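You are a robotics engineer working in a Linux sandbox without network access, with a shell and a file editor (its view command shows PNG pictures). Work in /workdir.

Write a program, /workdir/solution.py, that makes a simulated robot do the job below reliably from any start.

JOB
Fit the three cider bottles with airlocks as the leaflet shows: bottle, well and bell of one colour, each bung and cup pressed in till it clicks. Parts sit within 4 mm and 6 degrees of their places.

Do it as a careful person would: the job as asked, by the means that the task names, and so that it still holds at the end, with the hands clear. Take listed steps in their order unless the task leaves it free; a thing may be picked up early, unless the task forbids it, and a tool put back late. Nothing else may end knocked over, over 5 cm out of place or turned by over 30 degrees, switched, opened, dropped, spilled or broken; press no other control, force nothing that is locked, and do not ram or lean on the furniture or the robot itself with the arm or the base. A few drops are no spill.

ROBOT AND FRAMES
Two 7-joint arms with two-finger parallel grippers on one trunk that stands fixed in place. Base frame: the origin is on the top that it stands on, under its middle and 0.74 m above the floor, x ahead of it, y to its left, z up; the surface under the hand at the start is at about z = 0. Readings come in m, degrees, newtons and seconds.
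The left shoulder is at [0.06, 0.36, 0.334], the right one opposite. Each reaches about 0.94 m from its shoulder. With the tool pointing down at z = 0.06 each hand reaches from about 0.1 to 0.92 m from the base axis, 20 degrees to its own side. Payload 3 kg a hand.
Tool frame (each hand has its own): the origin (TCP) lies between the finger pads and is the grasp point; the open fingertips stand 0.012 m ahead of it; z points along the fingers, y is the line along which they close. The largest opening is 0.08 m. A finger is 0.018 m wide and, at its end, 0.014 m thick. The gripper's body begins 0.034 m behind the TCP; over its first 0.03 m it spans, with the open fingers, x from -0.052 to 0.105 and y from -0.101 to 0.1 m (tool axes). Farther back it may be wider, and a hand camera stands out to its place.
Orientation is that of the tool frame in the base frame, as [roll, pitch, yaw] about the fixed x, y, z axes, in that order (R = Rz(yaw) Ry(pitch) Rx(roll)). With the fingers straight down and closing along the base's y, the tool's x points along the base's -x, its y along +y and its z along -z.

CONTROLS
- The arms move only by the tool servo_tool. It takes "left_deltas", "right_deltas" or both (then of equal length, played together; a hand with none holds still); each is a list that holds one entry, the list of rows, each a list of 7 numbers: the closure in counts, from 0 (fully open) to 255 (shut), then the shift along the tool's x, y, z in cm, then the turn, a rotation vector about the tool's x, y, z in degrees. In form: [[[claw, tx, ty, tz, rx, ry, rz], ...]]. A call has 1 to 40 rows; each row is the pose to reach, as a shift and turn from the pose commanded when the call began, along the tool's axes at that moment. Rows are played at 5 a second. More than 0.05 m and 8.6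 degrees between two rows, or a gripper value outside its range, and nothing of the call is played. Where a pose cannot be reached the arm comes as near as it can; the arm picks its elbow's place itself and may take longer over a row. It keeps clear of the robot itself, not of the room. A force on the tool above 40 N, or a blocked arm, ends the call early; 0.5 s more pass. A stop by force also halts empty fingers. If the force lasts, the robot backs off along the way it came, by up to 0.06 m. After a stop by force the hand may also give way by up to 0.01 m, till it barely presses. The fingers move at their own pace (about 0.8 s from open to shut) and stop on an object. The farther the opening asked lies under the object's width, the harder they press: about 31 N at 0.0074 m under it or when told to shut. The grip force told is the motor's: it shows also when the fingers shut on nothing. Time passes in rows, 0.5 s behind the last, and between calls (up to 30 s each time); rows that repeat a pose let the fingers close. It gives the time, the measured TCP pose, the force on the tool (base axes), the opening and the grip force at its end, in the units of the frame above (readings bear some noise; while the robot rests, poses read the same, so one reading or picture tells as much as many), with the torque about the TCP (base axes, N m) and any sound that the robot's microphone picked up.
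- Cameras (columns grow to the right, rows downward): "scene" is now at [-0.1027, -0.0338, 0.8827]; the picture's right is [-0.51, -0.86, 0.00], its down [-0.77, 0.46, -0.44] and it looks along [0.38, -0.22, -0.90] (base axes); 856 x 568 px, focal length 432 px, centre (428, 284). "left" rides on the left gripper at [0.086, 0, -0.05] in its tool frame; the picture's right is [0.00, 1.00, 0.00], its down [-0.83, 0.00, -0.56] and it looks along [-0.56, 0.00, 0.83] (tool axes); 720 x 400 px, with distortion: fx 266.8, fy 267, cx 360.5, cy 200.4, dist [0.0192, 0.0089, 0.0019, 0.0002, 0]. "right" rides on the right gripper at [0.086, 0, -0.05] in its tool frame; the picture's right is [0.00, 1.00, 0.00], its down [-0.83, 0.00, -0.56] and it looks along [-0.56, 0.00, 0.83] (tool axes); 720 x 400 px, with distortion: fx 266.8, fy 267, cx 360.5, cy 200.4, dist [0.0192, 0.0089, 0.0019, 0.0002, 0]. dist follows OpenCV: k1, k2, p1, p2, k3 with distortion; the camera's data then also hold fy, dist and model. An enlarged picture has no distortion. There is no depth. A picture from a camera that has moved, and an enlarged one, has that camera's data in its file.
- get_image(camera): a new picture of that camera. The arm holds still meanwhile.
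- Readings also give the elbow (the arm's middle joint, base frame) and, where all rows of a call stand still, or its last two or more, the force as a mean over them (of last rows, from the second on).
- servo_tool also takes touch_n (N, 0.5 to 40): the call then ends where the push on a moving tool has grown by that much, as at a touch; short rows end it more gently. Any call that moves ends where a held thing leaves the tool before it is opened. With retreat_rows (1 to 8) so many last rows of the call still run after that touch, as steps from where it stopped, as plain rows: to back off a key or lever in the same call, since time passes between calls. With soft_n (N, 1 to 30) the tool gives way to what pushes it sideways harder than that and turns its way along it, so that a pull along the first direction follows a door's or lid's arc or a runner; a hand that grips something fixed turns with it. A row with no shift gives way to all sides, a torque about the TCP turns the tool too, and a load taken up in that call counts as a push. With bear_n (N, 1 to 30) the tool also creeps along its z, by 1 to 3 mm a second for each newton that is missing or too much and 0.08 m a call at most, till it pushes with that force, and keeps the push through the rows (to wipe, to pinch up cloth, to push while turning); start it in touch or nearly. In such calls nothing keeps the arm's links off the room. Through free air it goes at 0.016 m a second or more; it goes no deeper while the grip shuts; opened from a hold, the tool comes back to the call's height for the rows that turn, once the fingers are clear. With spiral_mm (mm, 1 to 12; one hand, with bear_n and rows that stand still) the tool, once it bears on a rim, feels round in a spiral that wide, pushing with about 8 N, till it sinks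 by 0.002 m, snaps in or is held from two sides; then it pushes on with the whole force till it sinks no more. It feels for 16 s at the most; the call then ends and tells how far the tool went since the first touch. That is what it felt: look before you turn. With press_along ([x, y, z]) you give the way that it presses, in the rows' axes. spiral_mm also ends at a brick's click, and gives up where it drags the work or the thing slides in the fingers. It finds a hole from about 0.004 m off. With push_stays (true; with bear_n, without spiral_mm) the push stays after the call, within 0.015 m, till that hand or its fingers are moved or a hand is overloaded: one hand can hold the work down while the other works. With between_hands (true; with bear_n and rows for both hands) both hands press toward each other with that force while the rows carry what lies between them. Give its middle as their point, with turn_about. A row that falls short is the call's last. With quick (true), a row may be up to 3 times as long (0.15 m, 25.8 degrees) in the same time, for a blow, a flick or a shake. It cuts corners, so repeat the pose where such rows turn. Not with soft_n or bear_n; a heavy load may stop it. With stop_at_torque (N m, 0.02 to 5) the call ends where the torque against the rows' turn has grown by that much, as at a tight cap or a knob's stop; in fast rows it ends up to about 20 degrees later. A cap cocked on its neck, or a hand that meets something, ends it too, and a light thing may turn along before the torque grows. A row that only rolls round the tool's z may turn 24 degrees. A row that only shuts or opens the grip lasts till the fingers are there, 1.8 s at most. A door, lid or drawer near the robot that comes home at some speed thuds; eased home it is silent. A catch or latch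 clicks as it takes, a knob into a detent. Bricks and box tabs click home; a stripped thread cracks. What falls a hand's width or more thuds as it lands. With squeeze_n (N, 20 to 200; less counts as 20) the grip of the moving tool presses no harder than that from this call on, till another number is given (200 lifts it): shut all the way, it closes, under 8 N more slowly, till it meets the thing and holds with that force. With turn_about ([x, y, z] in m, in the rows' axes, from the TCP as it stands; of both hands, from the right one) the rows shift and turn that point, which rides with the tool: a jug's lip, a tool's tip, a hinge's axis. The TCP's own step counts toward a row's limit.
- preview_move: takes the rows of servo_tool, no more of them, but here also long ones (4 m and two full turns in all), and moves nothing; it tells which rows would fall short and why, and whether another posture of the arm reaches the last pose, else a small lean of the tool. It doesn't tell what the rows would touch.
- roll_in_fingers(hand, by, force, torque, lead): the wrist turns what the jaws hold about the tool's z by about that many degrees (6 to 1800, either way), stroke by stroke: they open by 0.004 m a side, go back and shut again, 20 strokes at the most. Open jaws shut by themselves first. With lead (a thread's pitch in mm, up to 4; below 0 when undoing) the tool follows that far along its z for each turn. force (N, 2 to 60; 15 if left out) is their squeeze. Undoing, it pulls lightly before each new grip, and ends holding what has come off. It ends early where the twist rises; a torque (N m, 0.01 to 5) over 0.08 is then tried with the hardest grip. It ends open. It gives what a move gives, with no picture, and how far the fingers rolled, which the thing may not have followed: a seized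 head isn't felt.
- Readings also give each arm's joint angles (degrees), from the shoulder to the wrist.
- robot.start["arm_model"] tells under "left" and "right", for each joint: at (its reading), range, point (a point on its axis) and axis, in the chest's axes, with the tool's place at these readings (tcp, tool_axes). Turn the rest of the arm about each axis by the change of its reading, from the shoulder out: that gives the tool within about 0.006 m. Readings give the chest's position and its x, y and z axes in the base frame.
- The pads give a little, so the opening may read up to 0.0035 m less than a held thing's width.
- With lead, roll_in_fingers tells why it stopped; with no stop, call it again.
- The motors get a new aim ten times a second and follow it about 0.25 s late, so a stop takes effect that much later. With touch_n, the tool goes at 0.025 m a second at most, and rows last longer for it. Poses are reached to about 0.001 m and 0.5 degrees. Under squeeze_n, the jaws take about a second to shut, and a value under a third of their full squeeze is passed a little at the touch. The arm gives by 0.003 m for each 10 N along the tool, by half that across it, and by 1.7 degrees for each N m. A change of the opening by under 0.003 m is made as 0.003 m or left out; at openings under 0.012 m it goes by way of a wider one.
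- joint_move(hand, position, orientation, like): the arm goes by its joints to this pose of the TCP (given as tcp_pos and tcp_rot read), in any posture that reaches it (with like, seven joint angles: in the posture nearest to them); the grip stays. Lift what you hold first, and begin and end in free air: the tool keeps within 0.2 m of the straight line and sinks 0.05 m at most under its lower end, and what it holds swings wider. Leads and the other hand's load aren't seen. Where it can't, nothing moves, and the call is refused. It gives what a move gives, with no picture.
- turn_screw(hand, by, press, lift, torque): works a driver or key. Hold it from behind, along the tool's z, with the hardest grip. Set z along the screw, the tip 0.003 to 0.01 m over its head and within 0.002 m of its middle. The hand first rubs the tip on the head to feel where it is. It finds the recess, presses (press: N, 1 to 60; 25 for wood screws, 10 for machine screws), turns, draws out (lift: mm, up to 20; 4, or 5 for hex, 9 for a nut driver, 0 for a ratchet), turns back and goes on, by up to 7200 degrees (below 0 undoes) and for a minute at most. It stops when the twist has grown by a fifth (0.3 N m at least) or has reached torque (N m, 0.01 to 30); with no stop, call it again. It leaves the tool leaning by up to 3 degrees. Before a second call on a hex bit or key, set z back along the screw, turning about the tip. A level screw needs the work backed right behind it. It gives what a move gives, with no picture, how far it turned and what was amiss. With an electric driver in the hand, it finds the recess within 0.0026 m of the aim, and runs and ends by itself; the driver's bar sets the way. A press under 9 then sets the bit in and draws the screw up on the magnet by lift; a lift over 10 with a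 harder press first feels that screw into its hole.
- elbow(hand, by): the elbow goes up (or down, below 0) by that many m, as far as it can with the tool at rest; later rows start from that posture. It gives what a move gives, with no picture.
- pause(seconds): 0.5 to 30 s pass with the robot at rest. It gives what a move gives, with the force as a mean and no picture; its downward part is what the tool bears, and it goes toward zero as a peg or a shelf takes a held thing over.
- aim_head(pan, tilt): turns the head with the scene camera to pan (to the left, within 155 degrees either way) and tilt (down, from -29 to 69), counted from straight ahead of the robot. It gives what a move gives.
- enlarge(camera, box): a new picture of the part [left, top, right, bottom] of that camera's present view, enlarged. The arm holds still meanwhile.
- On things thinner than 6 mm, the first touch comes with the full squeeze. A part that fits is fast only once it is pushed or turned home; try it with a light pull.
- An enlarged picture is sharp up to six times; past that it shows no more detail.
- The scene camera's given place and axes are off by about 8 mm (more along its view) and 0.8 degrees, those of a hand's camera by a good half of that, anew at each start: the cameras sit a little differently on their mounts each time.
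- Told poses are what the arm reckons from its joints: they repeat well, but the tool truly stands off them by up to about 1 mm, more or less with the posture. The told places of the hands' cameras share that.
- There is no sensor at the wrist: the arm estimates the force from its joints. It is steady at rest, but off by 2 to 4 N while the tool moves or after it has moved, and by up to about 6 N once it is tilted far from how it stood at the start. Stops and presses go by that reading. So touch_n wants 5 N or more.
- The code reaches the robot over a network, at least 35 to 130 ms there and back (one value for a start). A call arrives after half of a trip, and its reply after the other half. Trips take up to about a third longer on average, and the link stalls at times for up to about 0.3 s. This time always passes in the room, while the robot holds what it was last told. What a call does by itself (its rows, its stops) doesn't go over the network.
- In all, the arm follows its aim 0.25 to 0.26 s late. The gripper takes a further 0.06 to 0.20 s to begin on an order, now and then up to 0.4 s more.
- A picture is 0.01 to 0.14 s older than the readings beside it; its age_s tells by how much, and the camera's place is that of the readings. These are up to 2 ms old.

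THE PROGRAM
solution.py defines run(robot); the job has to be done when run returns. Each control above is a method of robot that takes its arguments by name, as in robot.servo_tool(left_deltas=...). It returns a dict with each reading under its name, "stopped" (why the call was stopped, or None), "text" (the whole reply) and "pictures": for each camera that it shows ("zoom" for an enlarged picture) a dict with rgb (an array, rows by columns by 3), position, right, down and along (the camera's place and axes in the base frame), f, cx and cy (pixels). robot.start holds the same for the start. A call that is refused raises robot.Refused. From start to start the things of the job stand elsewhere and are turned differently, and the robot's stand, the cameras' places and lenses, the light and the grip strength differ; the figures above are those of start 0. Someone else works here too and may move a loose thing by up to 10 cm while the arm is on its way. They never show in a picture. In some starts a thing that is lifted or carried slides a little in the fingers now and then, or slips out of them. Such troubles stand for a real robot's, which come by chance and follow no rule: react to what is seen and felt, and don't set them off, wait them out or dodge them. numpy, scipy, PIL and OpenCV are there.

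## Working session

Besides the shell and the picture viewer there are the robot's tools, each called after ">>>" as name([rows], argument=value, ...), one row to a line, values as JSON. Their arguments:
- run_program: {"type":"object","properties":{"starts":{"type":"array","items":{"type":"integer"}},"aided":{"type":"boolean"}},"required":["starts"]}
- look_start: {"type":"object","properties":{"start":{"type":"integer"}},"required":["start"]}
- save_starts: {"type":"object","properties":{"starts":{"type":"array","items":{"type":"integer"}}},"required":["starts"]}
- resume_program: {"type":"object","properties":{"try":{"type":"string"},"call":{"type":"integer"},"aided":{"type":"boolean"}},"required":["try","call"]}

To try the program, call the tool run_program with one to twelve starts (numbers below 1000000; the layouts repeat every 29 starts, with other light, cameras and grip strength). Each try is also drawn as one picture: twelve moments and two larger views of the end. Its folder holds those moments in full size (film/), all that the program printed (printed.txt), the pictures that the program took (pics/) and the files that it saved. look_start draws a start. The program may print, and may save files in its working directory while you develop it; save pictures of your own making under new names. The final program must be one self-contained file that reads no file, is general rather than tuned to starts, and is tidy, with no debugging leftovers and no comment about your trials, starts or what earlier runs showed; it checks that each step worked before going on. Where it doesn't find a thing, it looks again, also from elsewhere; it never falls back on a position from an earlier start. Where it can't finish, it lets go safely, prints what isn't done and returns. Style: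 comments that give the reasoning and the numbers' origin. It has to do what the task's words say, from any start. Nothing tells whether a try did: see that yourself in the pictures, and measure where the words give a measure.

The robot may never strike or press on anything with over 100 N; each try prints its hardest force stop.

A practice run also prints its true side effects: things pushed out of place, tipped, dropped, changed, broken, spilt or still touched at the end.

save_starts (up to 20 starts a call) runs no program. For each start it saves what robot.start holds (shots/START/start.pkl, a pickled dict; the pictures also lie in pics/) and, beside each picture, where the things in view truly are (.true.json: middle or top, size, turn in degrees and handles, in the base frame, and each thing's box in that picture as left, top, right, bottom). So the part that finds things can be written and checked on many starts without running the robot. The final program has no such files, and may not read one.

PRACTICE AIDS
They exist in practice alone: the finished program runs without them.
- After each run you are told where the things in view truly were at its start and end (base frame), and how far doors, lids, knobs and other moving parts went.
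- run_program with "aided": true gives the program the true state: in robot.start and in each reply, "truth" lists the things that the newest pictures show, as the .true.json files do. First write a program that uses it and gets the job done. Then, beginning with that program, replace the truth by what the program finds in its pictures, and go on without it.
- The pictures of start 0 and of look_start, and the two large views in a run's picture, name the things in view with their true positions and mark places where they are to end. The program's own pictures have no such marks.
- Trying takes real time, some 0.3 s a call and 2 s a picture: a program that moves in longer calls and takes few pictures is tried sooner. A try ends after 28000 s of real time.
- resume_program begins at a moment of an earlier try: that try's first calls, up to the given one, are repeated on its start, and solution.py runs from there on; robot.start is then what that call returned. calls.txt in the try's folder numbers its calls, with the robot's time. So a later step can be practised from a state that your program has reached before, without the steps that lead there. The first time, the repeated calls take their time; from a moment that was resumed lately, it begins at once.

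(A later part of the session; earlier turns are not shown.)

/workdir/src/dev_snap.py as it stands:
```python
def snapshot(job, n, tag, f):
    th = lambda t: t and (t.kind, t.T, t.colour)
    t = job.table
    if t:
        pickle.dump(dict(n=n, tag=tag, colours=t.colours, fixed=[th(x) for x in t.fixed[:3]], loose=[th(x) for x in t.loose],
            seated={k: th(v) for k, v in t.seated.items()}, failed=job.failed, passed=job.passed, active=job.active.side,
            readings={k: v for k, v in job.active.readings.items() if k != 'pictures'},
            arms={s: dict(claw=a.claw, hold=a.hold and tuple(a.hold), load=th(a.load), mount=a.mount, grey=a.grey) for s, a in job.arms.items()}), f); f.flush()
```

```bash
cd /workdir; cat src/e_search.py; cat tmp/state.py tmp/u2.py; ls runs | tail -12
```

```text
# ---------------------------------------------------------------- finding things
def find_flat(kind, views, name, inside, outside, centre, half, yaws):
    """The leaflet or the board: tries a grid of places and turns for the one at which the pictures have
    the named colour at its points inside and not at those just outside, then fits the best few."""
    places, scores = grid(centre, half, 0.012), []
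    probes = np.array([inside, outside])
    for yaw in yaws:
        points = places.reshape(-1, 1, 3) + probes.reshape(-1, 3) @ turn(UP, yaw).T
        seen = np.array([view.likeness(name, points) for view in views]).reshape(len(views), -1, 2, len(inside))
        contrast = np.clip(seen[:, :, 0] - seen[:, :, 1], -0.5, 0.5)
        scores.append(mean_seen(contrast).mean(-1).reshape(places.shape[:2]))
    found = []
    for spot in peaks(np.max(scores, 0), 4, 3, 0.05):
        yaw = yaws[np.argmax(np.array(scores)[(slice(None), *spot)])]
        found.append(fit(Thing(kind, pose(turn(UP, yaw), places[spot])), views, (0.01, 0.005, 0.0025, 0.0012), STANDING))
    return max(found, key=lambda f: f[1], default=(None, 0.0))


def find_leaflet(views, rack):
    """By the white margin of its face, along the foot and up both sides."""
    (foot, _, top), half = SOLIDS["leaflet"][0][0].outline, SOLIDS["leaflet"][0][0].half
    inside = [(foot[0] + 0.008, y, 0.012) for y in np.linspace(-0.19, 0.19, 12)]
    outside = [(foot[0] - 0.014, y, 0) for _, y, _ in inside]
    for way, (x, z) in itertools.product((1, -1), np.linspace(foot, top, 8)[1:-1]):
        inside.append((x, way * (half - 0.012), z))
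        outside.append((x, way * (half + 0.014), z))
    return find_flat("leaflet", views, "white", inside, outside, [0.58, rack.centre[1], 0], (0.16, 0.5),
                     np.arange(-40, 41, 5))


def find_board(views, rack):
    """By the colour of its wood along its rim. It is square, so its sockets tell which way round it lies."""
    inside, outside = (np.concatenate([np.array([(x, y, BOARD_TOP) for y in np.linspace(-0.09, 0.09, 6)]) @ turn(UP, a).T
                                       for a in range(0, 360, 90)]) for x in (0.103, 0.128))
    board, support = find_flat("board", views, "board", inside, outside, [0.33, rack.centre[1], 0], (0.2, 0.58),
                               np.arange(-42, 43, 6))
    if board is None:
        return None, 0.0
    return max((fit(board.moved(board.T @ pose(turn(UP, a), np.zeros(3))), views, (0.0012,), STANDING)
                for a in range(0, 360, 90)), key=lambda f: f[1])


def disc(radius):
    return cv2.getStructuringElement(cv2.MORPH_ELLIPSE, (2 * round(radius) + 1,) * 2)


CELL = 0.002  # of the grids on which colours are compared with shapes


def paint(view, name, points, hiders):
    """View.likeness on a grid, with the wooden things left unhidden. The cups are of clear plastic: they count
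    by how much lighter they are than the ground, which is what is left once all narrower than 50 mm is
    rubbed out. Off the wood only the table counts as ground, or a strip of it would pass for a cup."""
    upright = [thing for thing in hiders if thing.kind not in ("rack", "board")]
    if name != "white":
        return view.likeness(name, points, upright)
    above = []
    for covers in (hiders, upright):
        values = view.likeness(name, points, covers)
        ground = cv2.erode(cv2.medianBlur(np.nan_to_num(values, nan=9), 5), disc(0.025 / CELL))
        above.append(values - cv2.dilate(np.where(ground < 9, ground, -9), disc(0.025 / CELL)))
    return ramp(np.where(np.isnan(above[0]), above[1], above[0]), 0.05, 0.2) * (1 - view.likeness("vivid", points))


def paint_of(kind, colour):
    return colour or {"bung": "bung", "cup": "white"}[kind]


def label_at(colour, views, places):
    """How well a bottle at each of the places (n, 3) accounts for its colour: on the side of its label that
    faces the camera, and neither beside nor below that. A slanted view shows more of it, and counts more."""
    on = [(0.029 * math.cos(a), 0.029 * math.sin(a), z) for a in np.linspace(-1.2, 1.2, 7) for z in (0.055, 0.093)]
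    off = [(0, y, z) for y in (-0.038, 0.038) for z in (0.055, 0.093)] + [(0.029, y, 0.02) for y in (-0.01, 0.01)]
    total, weights = 0.0, 0.1
    for view in views:
        x = unit((view.eye - places) * [1, 1, 0])
        points = (places * [1, 1, 0])[:, None] + np.array(on + off) @ np.stack([x, np.cross(UP, x), 0 * x + UP], 1)
        seen = view.likeness("yellow label" if colour == "yellow" else colour, points).T
        weight = np.minimum((unit(view.eye - places) * x).sum(1), 0.5) * np.isfinite(seen[:len(on)]).mean(0)
        total, weights = total + weight * (mean_seen(seen[:len(on)]) - mean_seen(seen[len(on):])), weights + weight
    return total / weights


def spots(kind, colour, views, centre, half, hiders, count):
    """Places at which the views agree on a blob of the part's colour, at one of the heights it may have."""
    if kind == "bottle":
        points = grid([*centre[:2], 0.084], half, 0.006)
        score = label_at(colour, views, points.reshape(-1, 3)).reshape(points.shape[:2])
        return [points[spot] for spot in peaks(score, 6, count, 0.1)]
    heights = (0.02, 0.038, 0.054) if kind == "bell" else (0.02, 0.036)
    scores = []
    for z in heights:
        points = grid([*centre[:2], z], half, CELL)
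        seen = np.array([paint(view, paint_of(kind, colour), points, hiders) for view in views])
        sight = np.minimum(np.isfinite(seen).sum(0) / min(2, len(views)), 1)
        blob = (np.exp(mean_seen(np.log(seen + 0.1))) - 0.1) * sight
        near, far = (cv2.GaussianBlur(blob, (0, 0), r / CELL) / (cv2.GaussianBlur(sight, (0, 0), r / CELL) + 0.1)
                     for r in (0.009, 0.028))
        scores.append(near - 0.8 * far)
    return [np.r_[points[spot][:2], heights[np.argmax([score[spot] for score in scores])]]
            for spot in peaks(np.max(scores, 0), (0.024 if kind == "bung" else 0.036) / CELL, count, 0.05)]


def ring_of(tilt, count):
    return [turn(UP, 360 * k / count) @ turn([0, 1, 0], tilt) @ UP for k in range(count)]


# Directions that a part's axis may have, some 20 degrees apart.
AXES = np.array([axis for tilt, count in ((0, 1), (30, 9), (50, 14), (68, 18), (90, 18), (110, 18), (130, 14),
                                           (155, 7), (180, 1)) for axis in ring_of(tilt, count)])
TURNS = np.array([pointing(axis) for axis in AXES])
SKINS = {kind: SOLIDS[kind][0][0].skin(0.0022) for kind in ("bottle", "bung", "cup", "bell")}


def silhouette_scores(part, turns, centres, views, hiders):
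    """How much more of its colour the views show within the part's silhouette than round it (at best 1),
    for each of the turns (n, 3, 3) with its middle at each of the centres (n, m, 3)."""
    spot, size, stray = centres.mean((0, 1)), 24, 16 if centres.shape[1] > 1 else 0
    skins = (SKINS[part.kind] - part.middle) @ np.swapaxes(turns, 1, 2)
    each, total = np.arange(len(turns))[:, None], np.zeros(centres.shape[:2])
    for view in views:
        # All is drawn on a plane through the spot, square to the line of sight.
        R, distance = pointing(unit(spot - view.eye)), np.linalg.norm(spot - view.eye)

        def cells(offsets):
            p = offsets @ R
            return np.rint(p[..., :2] * distance / (distance + p[..., 2:]) / CELL).astype(int)

        seen = paint(view, paint_of(part.kind, part.colour), spot + grid(np.zeros(3), 40 * CELL, CELL) @ R.T, hiders)
        seen = np.nan_to_num(seen, nan=0.35)[40 - size - stray:41 + size + stray, 40 - size - stray:41 + size + stray]
        uv = np.clip(cells(skins) + size, 3, 2 * size - 3)
        inside = np.zeros((len(turns), 2 * size + 1, 2 * size + 1), np.uint8)
        inside[each, uv[..., 1], uv[..., 0]] = 1
        inside = cv2.morphologyEx(inside.reshape(-1, 2 * size + 1), cv2.MORPH_CLOSE, disc(1))
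        band = cv2.dilate(inside, disc(3)) - inside
        inside, band = (mask.reshape(len(turns), -1).astype(np.float32) for mask in (inside, band))
        kernels = inside / inside.sum(1, keepdims=True) - band / band.sum(1, keepdims=True)
        windows = np.lib.stride_tricks.sliding_window_view(seen, (2 * size + 1,) * 2)
        scores = (kernels @ windows.reshape(-1, kernels.shape[1]).T).reshape(len(turns), *windows.shape[:2])
        uv = np.clip(cells(centres - spot) + stray, 0, 2 * stray)
        total += scores[each, uv[..., 1], uv[..., 0]] / len(views)
    return total


def guesses(part, views, spot, hiders):
    """The few likeliest ways in which the part may lie near the spot, from its silhouette in every direction."""
    # It lies on the table, on the board or rack, or leans with one end on them.
    heights = np.array([0, 0.008, 0.016]) - ((SKINS[part.kind] - part.middle) @ TURNS[:, 2].T).min(0)[:, None]
    centres = grid(spot * [1, 1, 0], 0.016, CELL).reshape(-1, 3) + heights[..., None, None] * UP
    centres = centres.reshape(len(AXES), -1, 3)
    scores, out = silhouette_scores(part, TURNS, centres, views, hiders), []
    for k in np.argsort(-scores.max(1)):
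        likely = scores[k].max() > max(0.15, scores.max() - 0.15)
        if likely and len(out) < 4 and all(angle_between(AXES[k], other.axis) > 35 for other in out):
            out.append(part.moved(pose(TURNS[k], centres[k, scores[k].argmax()] - TURNS[k] @ part.middle)))
    return out


def best_views(views, point, radius, count):
    """The sharpest views of the point, each from a direction of its own."""
    corners = point + radius * np.array([(0, 0, 0), (1, 0, 0), (-1, 0, 0), (0, 1, 0), (0, -1, 0)])
    chosen = []
    for view in sorted(views, key=lambda v: v.pixel(point)):
        if view.shows(corners).sum() >= 4 and all(angle_between(view.eye - point, v.eye - point) > 4 for v in chosen):
            chosen.append(view)
    return chosen[:count]


# The tilts at which a part lies still on flat ground.
RESTS = {"bung": (0, 65, 90, 180), "bell": (0, 77, 128, 180), "cup": (90, 180)}


def tilted(part, tilt):
    """The part turned about its middle till its axis has that tilt from the vertical."""
    hinge = np.cross(UP, part.axis + [1e-6, 0, 0])
    R = turn(hinge, tilt - angle_between(UP, part.axis))
    return part.moved(pose(R, part.centre - R @ part.centre) @ part.T)


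def lowest(part):
    return apply(part.T, SKINS[part.kind])[:, 2].min()


# The tilts from which a part may be set down: upright if the hand can, else such that it comes to lie on its side.
SET_DOWN = {"bottle": [(0,)], "bung": [(0,), (90, 110)], "bell": [(0,), (77, 92)], "cup": [(90,)]}


def rest_goal(part, spot, tilts):
    """The goal of setting the part down at the spot with one of the tilts, facing any way."""
    poses = []
    for tilt, yaw in itertools.product(tilts, range(0, 360, 20)):
        for flip in (0, 180) if tilt else (0,):
            R = turn(UP, yaw) @ turn([0, 1, 0], tilt) @ turn(UP, flip)
            T = pose(R, spot - R @ part.middle)
            poses.append(shifted(T, (spot[2] + 0.0005 - lowest(part.moved(T))) * UP))
    return Goal(np.array(poses), 0.07, None)


def refine(part, views, things):
    """Fits a part freely, and again as it would rest on the table or the wood. The pictures tell height and
    tilt less well than that, so the second fit is taken unless they clearly speak against it."""
    if part.kind == "bottle":
        return fit(part, views, (0.002, 0.001, 0.0007), STANDING)
    free, support = fit(part, views, (0.002, 0.0012, 0.0007), (0.005, 0.005, 0.005, 15, 15, 15))
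    tilt = angle_between(UP, free.axis)
    rest = tilted(free, min(RESTS[part.kind], key=lambda t: abs(t - tilt)))
    under = [thing.kind for thing in things if thing.distance(rest.centre[None] * [1, 1, 0] + 0.007 * UP)[0] < 0]
    drop = (RACK_TOP if "rack" in under else BOARD_TOP if "board" in under else 0) - lowest(rest)
    if angle_between(rest.axis, free.axis) < 22 and abs(drop) < 0.012:
        rest, rest_support = fit(rest.moved(shifted(rest.T, drop * UP)), views, (0.002, 0.0012, 0.0007),
                                 (0.005, 0.005, 0.0003, 0.2, 0.2, 15))
        if rest_support > 0.95 * support:
            return rest, max(support, rest_support)
    return free, support


def identify(kind, colour, views, spot, hiders, known=None):
    """The part as it most likely lies at the spot, and how well the views bear that out (0 to 1).
    known is how it lay when last seen, which gets the benefit of the doubt."""
    views, best = best_views(views, spot, 0.03, 4), (None, 0.0)
    part = Thing(kind, pose(np.eye(3), spot * [1, 1, 0]), colour)
    if views and kind == "bottle":
        part, support = fit(part, views, (0.008, 0.004, 0.002, 0.001, 0.0007), STANDING)
        best = part, support * np.clip(4 * label_at(colour, views, part.centre[None])[0], 0, 1)
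    elif views:
        for guess in guesses(part, views, spot, hiders) + ([known] if known else []):
            part, support = refine(guess, views, hiders)
            match = silhouette_scores(part, part.T[None, :3, :3], part.centre[None, None], views, hiders)[0, 0]
            score = support * max(match, 0) ** 0.5 * (1.15 if guess is known else 1)
            best = max(best, (part, score), key=lambda found: found[1])
    return best


def clash(a, b):
    """Whether two parts claim the same room."""
    cores = [apply(p.T, np.outer(np.linspace(0.3, 0.85, 5) * p.size[2], UP)) for p in (a, b)]
    return cdist(*cores).min() < 0.3 * (a.size[0] + b.size[0])


PARTS = [(kind, colour) for kind in ("bottle", "bell") for colour in COLOURS] + [("bung", None), ("cup", None)] * 3
# Scores that count as a find: about midway between what a part gets and what its look-alikes do.
SURE = {"bottle": 0.47, "bell": 0.3, "bung": 0.3, "cup": 0.2}

# The share of its lines that a close view bears out while a part is still in its place.
TRACKED = {"bottle": 0.45, "bell": 0.45, "bung": 0.45, "cup": 0.4}
# The share of a held part's lines that a good fit finds; the glass and the clear plastic show fewer.
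HELD = {"bottle": 0.5, "bell": 0.5, "bung": 0.5, "cup": 0.35}


class Table:
    """What is known of the things on the table."""

    def __init__(self, rack, colours, leaflet, board):
        self.rack, self.colours, self.fixed = rack, colours, [rack, leaflet, board, *FEET]
        self.loose = []
        self.seated = {}  # by kind and by the colour of the well

    @property
    def leaflet(self):
        return self.fixed[1]

    @property
    def parts(self):
        return self.loose + list(self.seated.values())

    def missing(self):
        names = list(PARTS)
        for part in self.parts:
            names.remove((part.kind, part.colour))
        return names

    def hiders(self, but=None):
        return self.fixed + [part for part in self.parts if part.kind == "bottle" and part is not but]

    def search(self, views, centre, half):
        """Looks in the views for the missing parts, within half (along x and y) of the centre."""
        wide = [view for view in views if view.wide]
        for kind, colour in dict.fromkeys(self.missing()):
            count = 4 if kind == "bell" else 10
            found = [identify(kind, colour, views, spot, self.hiders())
                     for spot in spots(kind, colour, wide, centre, half, self.hiders(), count)]
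            for part, score in sorted(found, key=lambda f: -f[1]):
                if score > SURE[kind] and (kind, colour) in self.missing() and not any(clash(part, p) for p in self.parts):
                    self.loose.append(part)

    def well(self, colour):
        """The middle of that well's floor."""
        return apply(self.rack.T, [0, (self.colours.index(colour) - 1) * WELL_PITCH, RACK_TOP])

    def seat(self, kind, colour):
        """The pose that a part of that kind has to take at the well of that colour, and the part under it."""
        if kind == "bottle":
            return pose(np.eye(3), self.well(colour)), None
        under = ORDER[ORDER.index(kind) - 1]
        base = self.seated.get((under, colour)) or Thing(under, self.seat(under, colour)[0])
        # What is home stands upright, at a height that follows from the sizes.
        height = self.seat(under, colour)[0][2, 3] + base.size[2] - DEPTHS[kind]
        return pose(np.eye(3), [*apply(base.T, base.size[2] * UP)[:2], height]), base

    def measure(self, kind, colour, views, held=None, proud=0.0):
        """Fits a part that is taken to sit on its seat, or that much proud of it; the other seated parts and a
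        held one may hide some of it. A bottle has 2 mm of play in its well, but stands flat there."""
        others = [self.rack] + [p for name, p in self.seated.items() if name != (kind, colour)] + [held] * bool(held)
        part = self.seated[kind, colour]
        leeway = (0.0015, 0.0015, 0.0003, 0.2, 0.2, 1) if kind == "bottle" else (0.0012, 0.0012, 0.001, 0.7, 0.7, 1)
        part = part.moved(pose(np.eye(3), [*part.T[:2, 3], self.seat(kind, colour)[0][2, 3] + proud]))
        return fit(part, views, (0.0015, 0.001, 0.0005), leeway, others)

    def vacant(self, kind):
        """The wells at which a part of that kind is still to be fitted."""
        return [colour for colour in COLOURS if (kind, colour) not in self.seated]

    def room(self, part, colour):
        """How far the part lies from where the bottle of that colour is to stand."""
        return Thing("bottle", self.seat("bottle", colour)[0]).distance(apply(part.T, SKINS[part.kind])).min()

    def without(self, parts):
        table = copy.copy(self)
        table.loose = [part for part in self.loose if part not in parts]
        return table

    def goal(self, kind, colour):
        T, base = self.seat(kind, colour)
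        return Goal(spun(T, 15), DEPTHS[kind] + HOVER, base)

    def foreseen(self, part, T):
        """The table as it will be once the steps before the part's are done, with the part at the pose T."""
        step = ORDER.index(part.kind)
        table = self.without([p for p in self.loose if p is part or ORDER.index(p.kind) < step])
        table.loose.append(part.moved(T))
        table.seated = {(kind, colour): Thing(kind, self.seat(kind, colour)[0])
                        for kind in ORDER[:step] for colour in COLOURS} | self.seated
        return table

    def free_spots(self, part):
        """Places to set a part down, the best first: roomy now and once the bottles are in, and near the rack.
        The bounds keep them within the stretch of table that the parts are laid out on."""
        points = grid([0.32, self.rack.centre[1], 0.03], (0.16, 0.54), 0.01)
        flat, room = points.reshape(-1, 3), []
        for thing in self.fixed + self.parts + [Thing("bottle", self.seat("bottle", c)[0]) for c in COLOURS]:
            if thing is not part:
                room.append(thing.distance(flat) / (0.13 if thing.size[2] > 0.1 else 0.075))
        room = np.min(room + [POST.distance(flat) / 0.13], 0).reshape(points.shape[:2])
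        score = np.minimum(room, 1) - 0.6 * np.linalg.norm(points - self.rack.centre, axis=-1) - 9 * (room < 0.55)
        return [points[spot] * [1, 1, 0] for spot in peaks(score, 8, 6, -1)]
"""state.py RUN : replay and write snap.pkl;  load(run, n, K) -> Job at that snapshot"""
import sys, os, pickle; sys.path.insert(0,'/workdir/tmp')
import rec, replay, numpy as np
def path(run):
    p=replay.full(run)+'/snap.pkl'
    return p if os.path.exists(p) else '/workdir/tmp/snap_'+os.path.basename(replay.full(run))+'.pkl'
def make(run,stop=None):
    d=replay.full(run); m=replay.module(d+'/solution.py'); m.dev=lambda *a:None
    ns={'pickle':pickle}; exec(open('/workdir/src/dev_snap.py').read(),ns); f=open(path(run),'wb')
    R=replay.Rep(rec.load(d),stop); job=m.Job(R)
    tr=m.Job.transfer
    def t(s,*a): ns['snapshot'](s,R.n,'move',f); return tr(s,*a)
    m.Job.transfer=t; init=m.Trouble.__init__
    def i(s,text,near=None): init(s,text,near); ns['snapshot'](job,R.n,text,f)
    m.Trouble.__init__=i
    try: job.run()
    except replay.End as e: print(run,e)
def snaps(run):
    f=open(path(run),'rb'); out=[]
    while True:
        try: out.append(pickle.load(f))
        except EOFError: return out
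def load(run,n,K,k=0):
    s=[x for x in snaps(run) if x['n']>=n][k]; print('snapshot',s['n'],s['tag'])
    job=K.Job(type('R',(),{'start':s['readings']})); th=lambda a:a and K.Thing(*a)
    F=[th(a) for a in s['fixed']]; t=job.table=K.Table(F[0],s['colours'],F[1],F[2])
    t.loose=[th(a) for a in s['loose']]; t.seated={k:th(v) for k,v in s['seated'].items()}
    job.failed,job.passed,job.active=s['failed'],s['passed'],job.arms[s['active']]
    for side,a in s['arms'].items():
        arm=job.arms[side]; arm.claw,arm.hold,arm.load,arm.mount,arm.grey=a['claw'],a['hold'] and K.Hold(*a['hold']),th(a['load']),a['mount'],a['grey']
    return job
def views(run,job,K,lo,hi):
    L=rec.load(replay.full(run),rgb=False); import glob,cv2
    files=sorted(glob.glob(replay.full(run)+'/pics/*.png'),key=lambda f:int(os.path.basename(f).split('_')[0]))[3:]
    R=dict(L[0][2]); V=[]
    for n,(name,k,r) in enumerate(L[1:],1):
        if not isinstance(r,dict): continue
        fn=[files.pop(0) for c in r['pictures']]
        if name=='enlarge' and lo<=n<=hi:
            arms={s:K.Arm(None,s,dict(R)) for s in K.SIDES}; a=arms[k['camera']]; a.mount,a.grey=job.arms[a.side].mount,job.arms[a.side].grey
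            p=dict(r['pictures']['zoom'],rgb=np.ascontiguousarray(cv2.imread(fn[0])[:,:,::-1]))
            body=np.concatenate([K.POST.balls]+[K.body_balls(b.side,b.q,K.hand_balls(b.opening)) for b in arms.values()])
            if p['f']>1.1*K.FOCAL: body=body[np.linalg.norm(body[:,:3]-(a.T@K.CAMERA)[:3,3],axis=1)-body[:,3]<.25]
            v=K.View(p,a,body); v.n,v.file=n,fn[0]; V.append(v)
        elif name not in('enlarge','preview_move'): R.update(r)
    return V
if __name__=='__main__':
    for r in sys.argv[1:]: make(r)
import sys; sys.path.insert(0,'/workdir/tmp')
import kin as K, state, numpy as np, mont, cv2
run,lo,hi=sys.argv[1],int(sys.argv[2]),int(sys.argv[3])
j=state.load(run,lo,K) if len(sys.argv)<5 else None
import rec,replay,glob,os
L=rec.load(replay.full(run),rgb=False)
files=sorted(glob.glob(replay.full(run)+'/pics/*.png'),key=lambda f:int(os.path.basename(f).split('_')[0]))[3:]
out=[]
for n,(name,k,r) in enumerate(L[1:],1):
    if isinstance(r,dict):
        fn=[files.pop(0) for c in r['pictures']]
        if name=='enlarge' and lo<=n<=hi: out.append((n,fn[0]))
print([n for n,_ in out]); out=out[:12]
mont.mont([cv2.imread(f) for _,f in out],3 if len(out)>4 else 2,*((480,267) if len(out)>4 else (640,356)),labels=[n for n,_ in out])
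022_start146
023_start150
024_start150
025_start150
026_start290
026_start291
026_start294
026_start295
026_start297
026_start298
026_start299
026_start300
```

```bash
cd /workdir; grep -n -E "MOVE|TROUBLE|left the tool|thud|heard" runs/026_start294/dev.txt | cut -c1-200 | head -30; echo; grep -n -E "MOVE|TROUBLE|left the tool|thud" runs/026_start299/dev.txt | cut -c1-200 | head -40; ls runs/026_start294; cat runs/026_start294/printed.txt | tail -30 | cut -c1-250
```

```text
2:[63] MOVE cup at [ 0.179 -0.249  0.019] tilt 90 -> [0.268 0.177 0.027] left cost 5.3 slant 75 h 46.3 cpu 43
12:[109] MOVE cup at [ 0.297 -0.298  0.019] tilt 90 -> [0.284 0.274 0.027] right cost 6.4 slant -75 h 74.3 cpu 56
18:[133] servo_tool ['stopped in row 5 (right hand): the held thing left the tool']
19:TROUBLE the cup has slipped from the fingers [ 0.2967 -0.2979  0.0775]
20:[138] MOVE cup at [ 0.283 -0.282  0.021] tilt 62 -> [0.302 0.32  0.021] left cost 3.3 slant -45 h 52.0 cpu 66
30:[187] MOVE bung at [ 0.198 -0.333  0.015] tilt 79 -> [0.419 0.387 0.026] left cost 7.8 slant -97 h 22.9 cpu 75
32:TROUBLE joint_move is refused for the left arm: it found no way there; nothing moved None
34:TROUBLE joint_move is refused for the left arm: it found no way there; nothing moved None
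36:TROUBLE joint_move is refused for the left arm: it found no way there; nothing moved None
37:TROUBLE the bung is no longer where it was [ 0.1977 -0.3329  0.0148]
38:[230] MOVE bung at [ 0.221 -0.341  0.027] tilt 32 -> [0.424 0.39  0.023] left cost 2.9 slant -60 h 29.0 cpu 97
47:[278] MOVE bung at [ 0.199 -0.338  0.014] tilt 80 -> [0.179 0.134 0.024] left cost 5.9 slant -105 h 21.2 cpu 106
49:TROUBLE the bung lies otherwise than planned for None
50:[291] MOVE bung at [ 0.197 -0.337  0.015] tilt 90 -> [ 0.274 -0.63   0.032] right cost 7.5 slant 135 h 1.5 cpu 115
59:[331] MOVE yellow bottle at [0.413 0.042 0.084] tilt 0 -> yellow left cost 0.6 slant 0 h 156.0 cpu 121
65:[353] servo_tool ['stopped in row 6 (left hand): the held thing left the tool']
66:TROUBLE the yellow bottle has slipped from the fingers [0.4144 0.0454 0.1588]
67:[359] MOVE red bottle at [0.445 0.208 0.084] tilt 0 -> red left cost 0.4 slant 0 h 156.0 cpu 122
80:[391] MOVE yellow bottle at [ 0.286 -0.091  0.084] tilt 0 -> yellow left cost 0.3 slant 0 h 156.0 cpu 125
81:TROUBLE the yellow bottle is no longer where it was [ 0.2858 -0.0913  0.084 ]
82:[490] MOVE yellow bottle at [ 0.263 -0.097  0.084] tilt 0 -> yellow left cost 0.6 slant 0 h 156.0 cpu 136
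83:TROUBLE the yellow bottle is no longer where it was [ 0.2632 -0.0973  0.084 ]
84:[515] MOVE yellow bottle at [ 0.28  -0.1    0.084] tilt 0 -> yellow left cost 0.3 slant 0 h 156.0 cpu 137
85:TROUBLE the yellow bottle is no longer where it was [ 0.2802 -0.1003  0.0839]
86:[572] MOVE yellow bottle at [ 0.265 -0.119  0.084] tilt 0 -> yellow left cost 0.6 slant 0 h 156.0 cpu 143
87:TROUBLE the yellow bottle is no longer where it was [ 0.265  -0.1193  0.084 ]
88:[595] MOVE yellow bottle at [ 0.269 -0.09   0.084] tilt 0 -> yellow left cost 0.3 slant 0 h 156.0 cpu 144
89:TROUBLE the yellow bottle is no longer where it was [ 0.2685 -0.0903  0.0839]
90:[688] MOVE yellow bottle at [0.495 0.024 0.084] tilt 0 -> yellow left cost 0.6 slant 0 h 156.0 cpu 153
91:TROUBLE the yellow bottle is no longer where it was [0.4947 0.0242 0.084 ]

2:[68] MOVE red bottle at [0.256 0.582 0.084] tilt 0 -> red left cost 0.9 slant 30 h 156.0 cpu 46
15:[109] MOVE yellow bottle at [0.44  0.496 0.084] tilt 0 -> yellow left cost 0.9 slant 30 h 156.0 cpu 49
28:[140] MOVE green bottle at [0.346 0.322 0.084] tilt 0 -> green right cost 1.3 slant -30 h 156.0 cpu 51
35:TROUBLE no way is found for the right arm None
38:[182] MOVE green bottle at [0.318 0.461 0.084] tilt 0 -> green left cost 1.7 slant 45 h 156.0 cpu 54
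51:[227] MOVE bung at [0.348 0.051 0.016] tilt 0 -> red left cost 0.6 slant 15 h 26.5 cpu 58
66:[261] MOVE bung at [ 0.368 -0.235  0.016] tilt 0 -> yellow right cost 1.2 slant 15 h 26.5 cpu 62
81:[307] MOVE bung at [0.268 0.068 0.032] tilt 0 -> green right cost 1.9 slant -30 h 26.5 cpu 65
88:TROUBLE no way is found for the right arm None
89:TROUBLE no way is found for the right arm None
90:TROUBLE no way is found for the right arm None
91:TROUBLE no way is found for the right arm None
92:TROUBLE no way is found for the right arm None
93:TROUBLE no way is found for the right arm None
94:TROUBLE no way is found for the right arm None
95:TROUBLE no way is found for the right arm None
96:TROUBLE no way is found for the right arm None
97:TROUBLE no way is found for the right arm None
98:TROUBLE no way is found for the right arm None
99:TROUBLE no way is found for the right arm None
100:TROUBLE no way is found for the right arm None
101:TROUBLE no way is found for the right arm None
105:TROUBLE the bung had to be left where it was [0.2712 0.0704 0.0338]
111:[336] MOVE bung at [0.27  0.07  0.032] tilt 0 -> green right cost 3.5 slant -30 h 26.5 cpu 69
128:TROUBLE no way is found for the right arm None
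130:TROUBLE no way is found for the right arm None
131:TROUBLE no way is found for the right arm None
132:TROUBLE no way is found for the right arm None
133:TROUBLE no way is found for the right arm None
134:TROUBLE no way is found for the right arm None
135:TROUBLE no way is found for the right arm None
136:TROUBLE no way is found for the right arm None
137:TROUBLE no way is found for the right arm None
138:TROUBLE no way is found for the right arm None
139:TROUBLE no way is found for the right arm None
140:TROUBLE no way is found for the right arm None
141:TROUBLE no way is found for the right arm None
151:[363] MOVE bung at [0.269 0.072 0.032] tilt 0 -> green right cost 4.6 slant 60 h 32.5 cpu 72
211:TROUBLE the bung does not sit on its seat [0.2225 0.3061 0.1907]
284:TROUBLE a bung is not to be found None
calls.txt
dev.txt
film
film.png
log.pkl
pics
printed.txt
solution.py
Trying anew: the cup has slipped from the fingers.
Trying anew: the bung is no longer where it was.
Trying anew: the bung lies otherwise than planned for.
Trying anew: the yellow bottle has slipped from the fingers.
Trying anew: the yellow bottle is no longer where it was.
Trying anew: the yellow bottle is no longer where it was.
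Trying anew: the yellow bottle is no longer where it was.
Trying anew: the yellow bottle is no longer where it was.
Trying anew: the yellow bottle is no longer where it was.
Trying anew: the yellow bottle is no longer where it was.
Trying anew: the yellow bottle is no longer where it was.
Trying anew: the yellow bottle is no longer where it was.
Trying anew: the yellow bottle is no longer where it was.
Trying anew: the yellow bottle is no longer where it was.
Trying anew: the yellow bottle is no longer where it was.
Trying anew: the green bottle lies otherwise than planned for.
Trying anew: the green bottle lies otherwise than planned for.
Trying anew: the green bottle lies otherwise than planned for.
Trying anew: the green bottle lies otherwise than planned for.
Trying anew: the green bottle lies otherwise than planned for.
Trying anew: the green bottle lies otherwise than planned for.
Trying anew: the right arm cannot move straight on.
Trying anew: the green bottle lies otherwise than planned for.
Trying anew: the right arm cannot move straight on.
Trying anew: the green bottle lies otherwise than planned for.
Trying anew: the green bottle lies otherwise than planned for.
Not done: bottle at the green well, bottle at the yellow well, bung at the green well, bung at the yellow well, bung at the red well, cup at the green well, cup at the yellow well, cup at the red well, bell at the green well, bell at the yellow well,
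```

```bash
cd /workdir; grep -h -E "left the tool|thud" runs/*/dev.txt | cut -c1-220 | head -20; ls runs/026_start294/film | head -20; ls tmp/snap*
```

```text
[133] servo_tool ['stopped in row 5 (right hand): the held thing left the tool']
[353] servo_tool ['stopped in row 6 (left hand): the held thing left the tool']
[131] servo_tool ['stopped in row 5 (left hand): the held thing left the tool']
[704] servo_tool ['heard: thud', 'stops so far: 1']
00_0s.png
01_33s.png
02_109s.png
03_162s.png
04_260s.png
05_366s.png
06_573s.png
07_784s.png
08_966s.png
09_1131s.png
10_1391s.png
11_1577s.png
tmp/snap_021_start147.pkl
tmp/snap_021_start148.pkl
tmp/snap_021_start151.pkl
tmp/snap_026_start290.pkl
tmp/snap_026_start291.pkl
tmp/snap_026_start294.pkl
tmp/snap_026_start295.pkl
tmp/snap_026_start297.pkl
tmp/snap_026_start298.pkl
tmp/snap_026_start299.pkl
tmp/snap_026_start300.pkl
```

View /workdir/runs/026_start294/film.png

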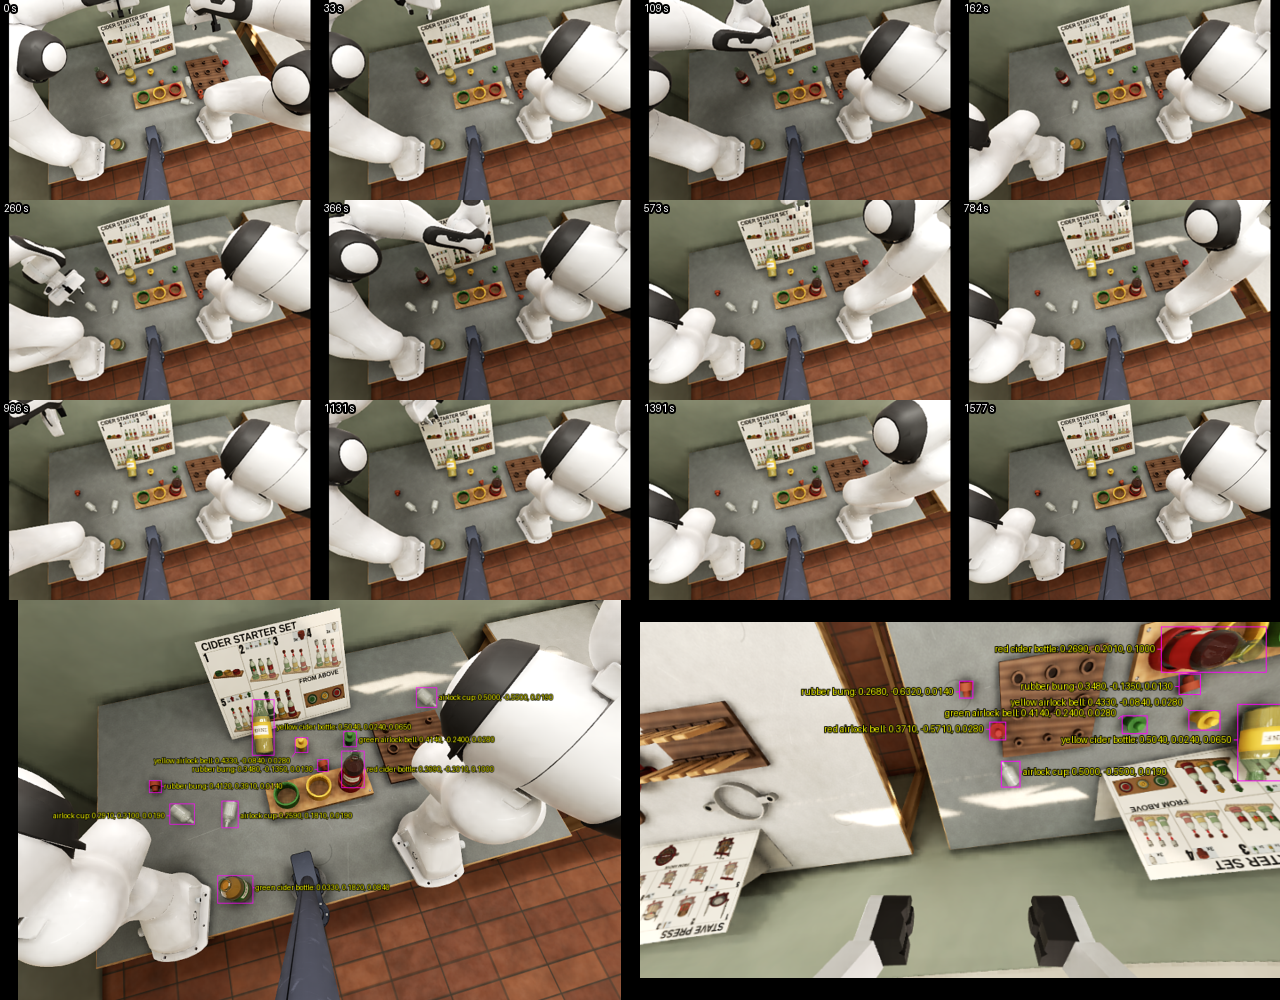

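```bash
cd /workdir; cat tmp/u8.py; python3 tmp/u8.py 026_start294 345 356 left 2>&1 | cut -c1-200; python3 tmp/u8.py 026_start294 128 135 right 2>&1 | cut -c1-200
```

```text
import sys; sys.path.insert(0,'/workdir/tmp')
import rec,replay,numpy as np
run,lo,hi=sys.argv[1],int(sys.argv[2]),int(sys.argv[3]); side=sys.argv[4]
L=rec.load(replay.full(run),rgb=False)
for n in range(lo,hi+1):
    nm,k,r=L[n]
    if isinstance(r,str): print(n,nm,'REFUSED'); continue
    d=k.get(side+'_deltas'); a=(f'{len(d[0])}x {np.round(d[0][-1],2).tolist()}' if d else '')+' '+str({x:y for x,y in k.items() if 'delt' not in x and x not in('box','camera','position','orientation','like','hand')} or '')
    if side+'_tcp_pos' in r: print(n,nm,a,r[side+'_tcp_pos'],'F',r[side+'_contact_force'],'w',r[side+'_gripper_width'],r[side+'_grip_force'],(r.get('stopped') or '')[:60],'SNAP' if 'heard' in r['text'] else '')
347 servo_tool 4x [106.0, 0.22, 0.15, 5.44, 0.1, -0.4, -0.1]  [0.4148, 0.0442, 0.1942] F [-1.0, -0.1, 1.7] w 0.0456 0.1  
350 servo_tool 7x [106.0, 0.11, -0.06, 3.48, -0.11, 0.42, -0.1] {'touch_n': 8} [0.414, 0.0457, 0.1595] F [-0.6, -0.6, 0.9] w 0.0456 0.1  
352 servo_tool 1x [255, 0, 0, 0, 0, 0, 0]  [0.414, 0.0451, 0.1596] F [0.9, 0.8, 0.7] w 0.029 30.6  
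353 servo_tool 8x [255.0, 0.06, 0.0, -11.0, 0.0, 0.0, 0.0]  [0.4142, 0.0451, 0.2339] F [-1.9, 0.0, -2.0] w 0.0 23.2 stopped in row 6 (left hand): the held thing left the tool;  
354 joint_move   [0.4303, 0.0211, 0.2594] F [-0.3, -0.6, 0.6] w 0.0 23.5  
355 joint_move   [0.4426, 0.0035, 0.2868] F [0.0, -1.2, -0.5] w 0.0 23.3  
356 joint_move   [0.4506, -0.0116, 0.3148] F [0.4, -1.9, -0.7] w 0.0 23.0  
130 servo_tool 8x [113.0, 0.1, -0.02, 3.55, -0.03, 0.22, 0.17] {'touch_n': 8} [0.3329, -0.2979, 0.0263] F [0.6, -0.3, -0.1] w 0.045 0.0  
132 servo_tool 1x [255, 0, 0, 0, 0, 0, 0]  [0.3329, -0.298, 0.0264] F [0.7, -0.5, -0.1] w 0.0355 29.9  
133 servo_tool 6x [255.0, 2.02, -2.2, -7.42, 0.0, 0.0, 0.0]  [0.3328, -0.2981, 0.0847] F [2.9, 0.4, -1.1] w 0.0 21.6 stopped in row 5 (right hand): the held thing left the tool; 
134 joint_move   [0.3643, -0.2865, 0.1598] F [1.4, 0.2, -1.7] w 0.0 22.6  
135 joint_move   [0.3664, -0.2597, 0.2486] F [-0.4, -0.8, -2.1] w 0.0 21.6  
```

```bash
cd /workdir; cat tmp/ed.py; cat tmp/t35.py; cat tmp/u11.py; pkill -f hd.py; cp -r src tmp/src_ctx_$(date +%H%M)
```

```text
def sub(p,*pairs):
    p='/workdir/src/'+p+'.py'; s=open(p).read()
    for a,b in pairs:
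        assert s.count(a)==1,(p,a,s.count(a)); s=s.replace(a,b)
    open(p,'w').write(s)
import sys,time,pickle; sys.path.insert(0,'/workdir/tmp')
import kin as K, numpy as np, rec
from kin import *
def slant(h): return round(np.degrees(np.arctan2(h.T[0,2],-h.T[2,2])))
def height(h): return round(1000*K.apply(np.linalg.inv(h.T),K.PAD*K.UP)[2])
class J(K.Job):
    def __init__(s,t): s.table=t; s.failed={x:[] for x in K.SIDES}; s.passed=[]; s.line=''; s.active=type('A',(),{'side':'right'}); s.n=0; s.worst=0
    def transfer(s,m,colour=None):
        t=s.table; t.loose.remove(m.part); p=m.part.moved(m.place.T@m.place.hold.T); s.active.side=m.side; s.n+=not colour
        if m.cost>7: s.line+=f" {m.part.kind[:3]}{'' if colour else '>'}:{m.cost:.0f}"+('p' if m.pick.hold.pinch else '')+('s%d'%np.degrees(np.arcsin(np.clip(m.pick.hold.T[1,2],-1,1))) if abs(m.pick.hold.T[1,2])>.1 else '')
        if colour: t.seated[p.kind,colour]=p
        else: t.loose.append(p)
def layout(seed):
    run=rec.RUNS[seed%16]; rng=np.random.default_rng(seed)
    P=[K.Thing(*a) for a in pickle.load(open(f'/workdir/tmp/things_{run}.pkl','rb'))]
    t=K.Table(P[0],('red','yellow','green'),P[1],P[2])
    if seed<16: t.loose=P[3:]; return t
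    t.loose=[p for p in P[3:] if p.kind=='bottle']
    for p in P[3:]:
        while p.kind!='bottle':
            q=tilted(p,min(RESTS[p.kind],key=lambda a:abs(a-angle_between(p.axis,UP)))); R=turn(UP,rng.uniform(0,360))
            q=q.moved(pose(R,q.centre-R@q.centre+np.r_[rng.normal(0,.03,2),0])@q.T); c=q.centre
            z=max([0]+[h for o,h in((t.rack,.016),(t.fixed[2],.015)) if o.distance(c[None]*[1,1,0]+.007*UP)[0]<0])
            q=q.moved(shifted(q.T,(z+.0005-lowest(q))*UP)); S=apply(q.T,SKINS[q.kind])
            if min(o.distance(S).min() for o in t.fixed+t.loose+[POST])>-.0005 and min(np.hypot(S[:,0]-.06,S[:,1]-y).min() for y in(.36,-.36))>.1 and .12<c[0]<.565: t.loose.append(q); break
    return t
def dry(seed):
    t=layout(seed); t0=time.time(); j=J(t); n=0
    try:
        for kind in K.ORDER:
            while any(p.kind==kind for p in t.loose):
                j.transfer(*j.next_move(kind)); n+=1
                if n>28: raise Trouble('endless')
            for c in K.COLOURS: t.seated.setdefault((kind,c),K.Thing(kind,t.seat(kind,c)[0]))
    except K.Trouble as e: j.line+=f' !!{e} '+str([(np.round(p.centre,3).tolist(),round(K.angle_between(p.axis,K.UP))) for p in t.loose if p.kind in str(e)][:3])
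    print(seed,'%.0fs'%(time.time()-t0),'aside',j.n,j.line,flush=True); return j
if __name__=='__main__':
    for a in sys.argv[1:]: dry(int(a))
"""presence test at seats: positives vs the next (absent) kind"""
import sys,pickle; sys.path.insert(0,'/workdir/tmp')
import kin as K, state, numpy as np, io, contextlib
from kin import *
res={}
for name in sys.argv[1:]:
    H=[h for h in pickle.load(open(f'/workdir/tmp/hd_{name}.pkl','rb')) if h['what']=='proud']
    for h in H:
        S=[x for x in state.snaps(name) if x['n']>=h['n']]; k=[x['tag'] for x in S].index('proud')
        with contextlib.redirect_stdout(io.StringIO()): j=state.load(name,h['n'],K,k)
        V=state.views(name,j,K,h['n']-h['count']+1,h['n']); t=j.table
        if not V: continue
        def best(kind,colour):
            f=[t.measure(kind,colour,V,proud=p) for p in np.arange(0,DEPTHS[kind]+.001,.005)]; b=max(f,key=lambda x:x[1])
            return round(f[0][1],2),round(b[1],2),sum(len(Contour(b[0],v).points) for v in V)
        res.setdefault((h['kind'],'there'),[]).append(best(h['kind'],h['colour']))
        if h['kind']!='bell':
            nk=ORDER[ORDER.index(h['kind'])+1]
            if (nk,h['colour']) not in t.seated:
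                t.seated[nk,h['colour']]=Thing(nk,t.seat(nk,h['colour'])[0]); res.setdefault((nk,'absent'),[]).append(best(nk,h['colour']))
for k,v in sorted(res.items()): v=np.array(v); print(k,len(v),'at seat',np.percentile(v[:,0],[0,10,50,90,100]).round(2),'best',np.percentile(v[:,1],[0,10,50,90,100]).round(2),'n',np.percentile(v[:,2],[0,50]))
```

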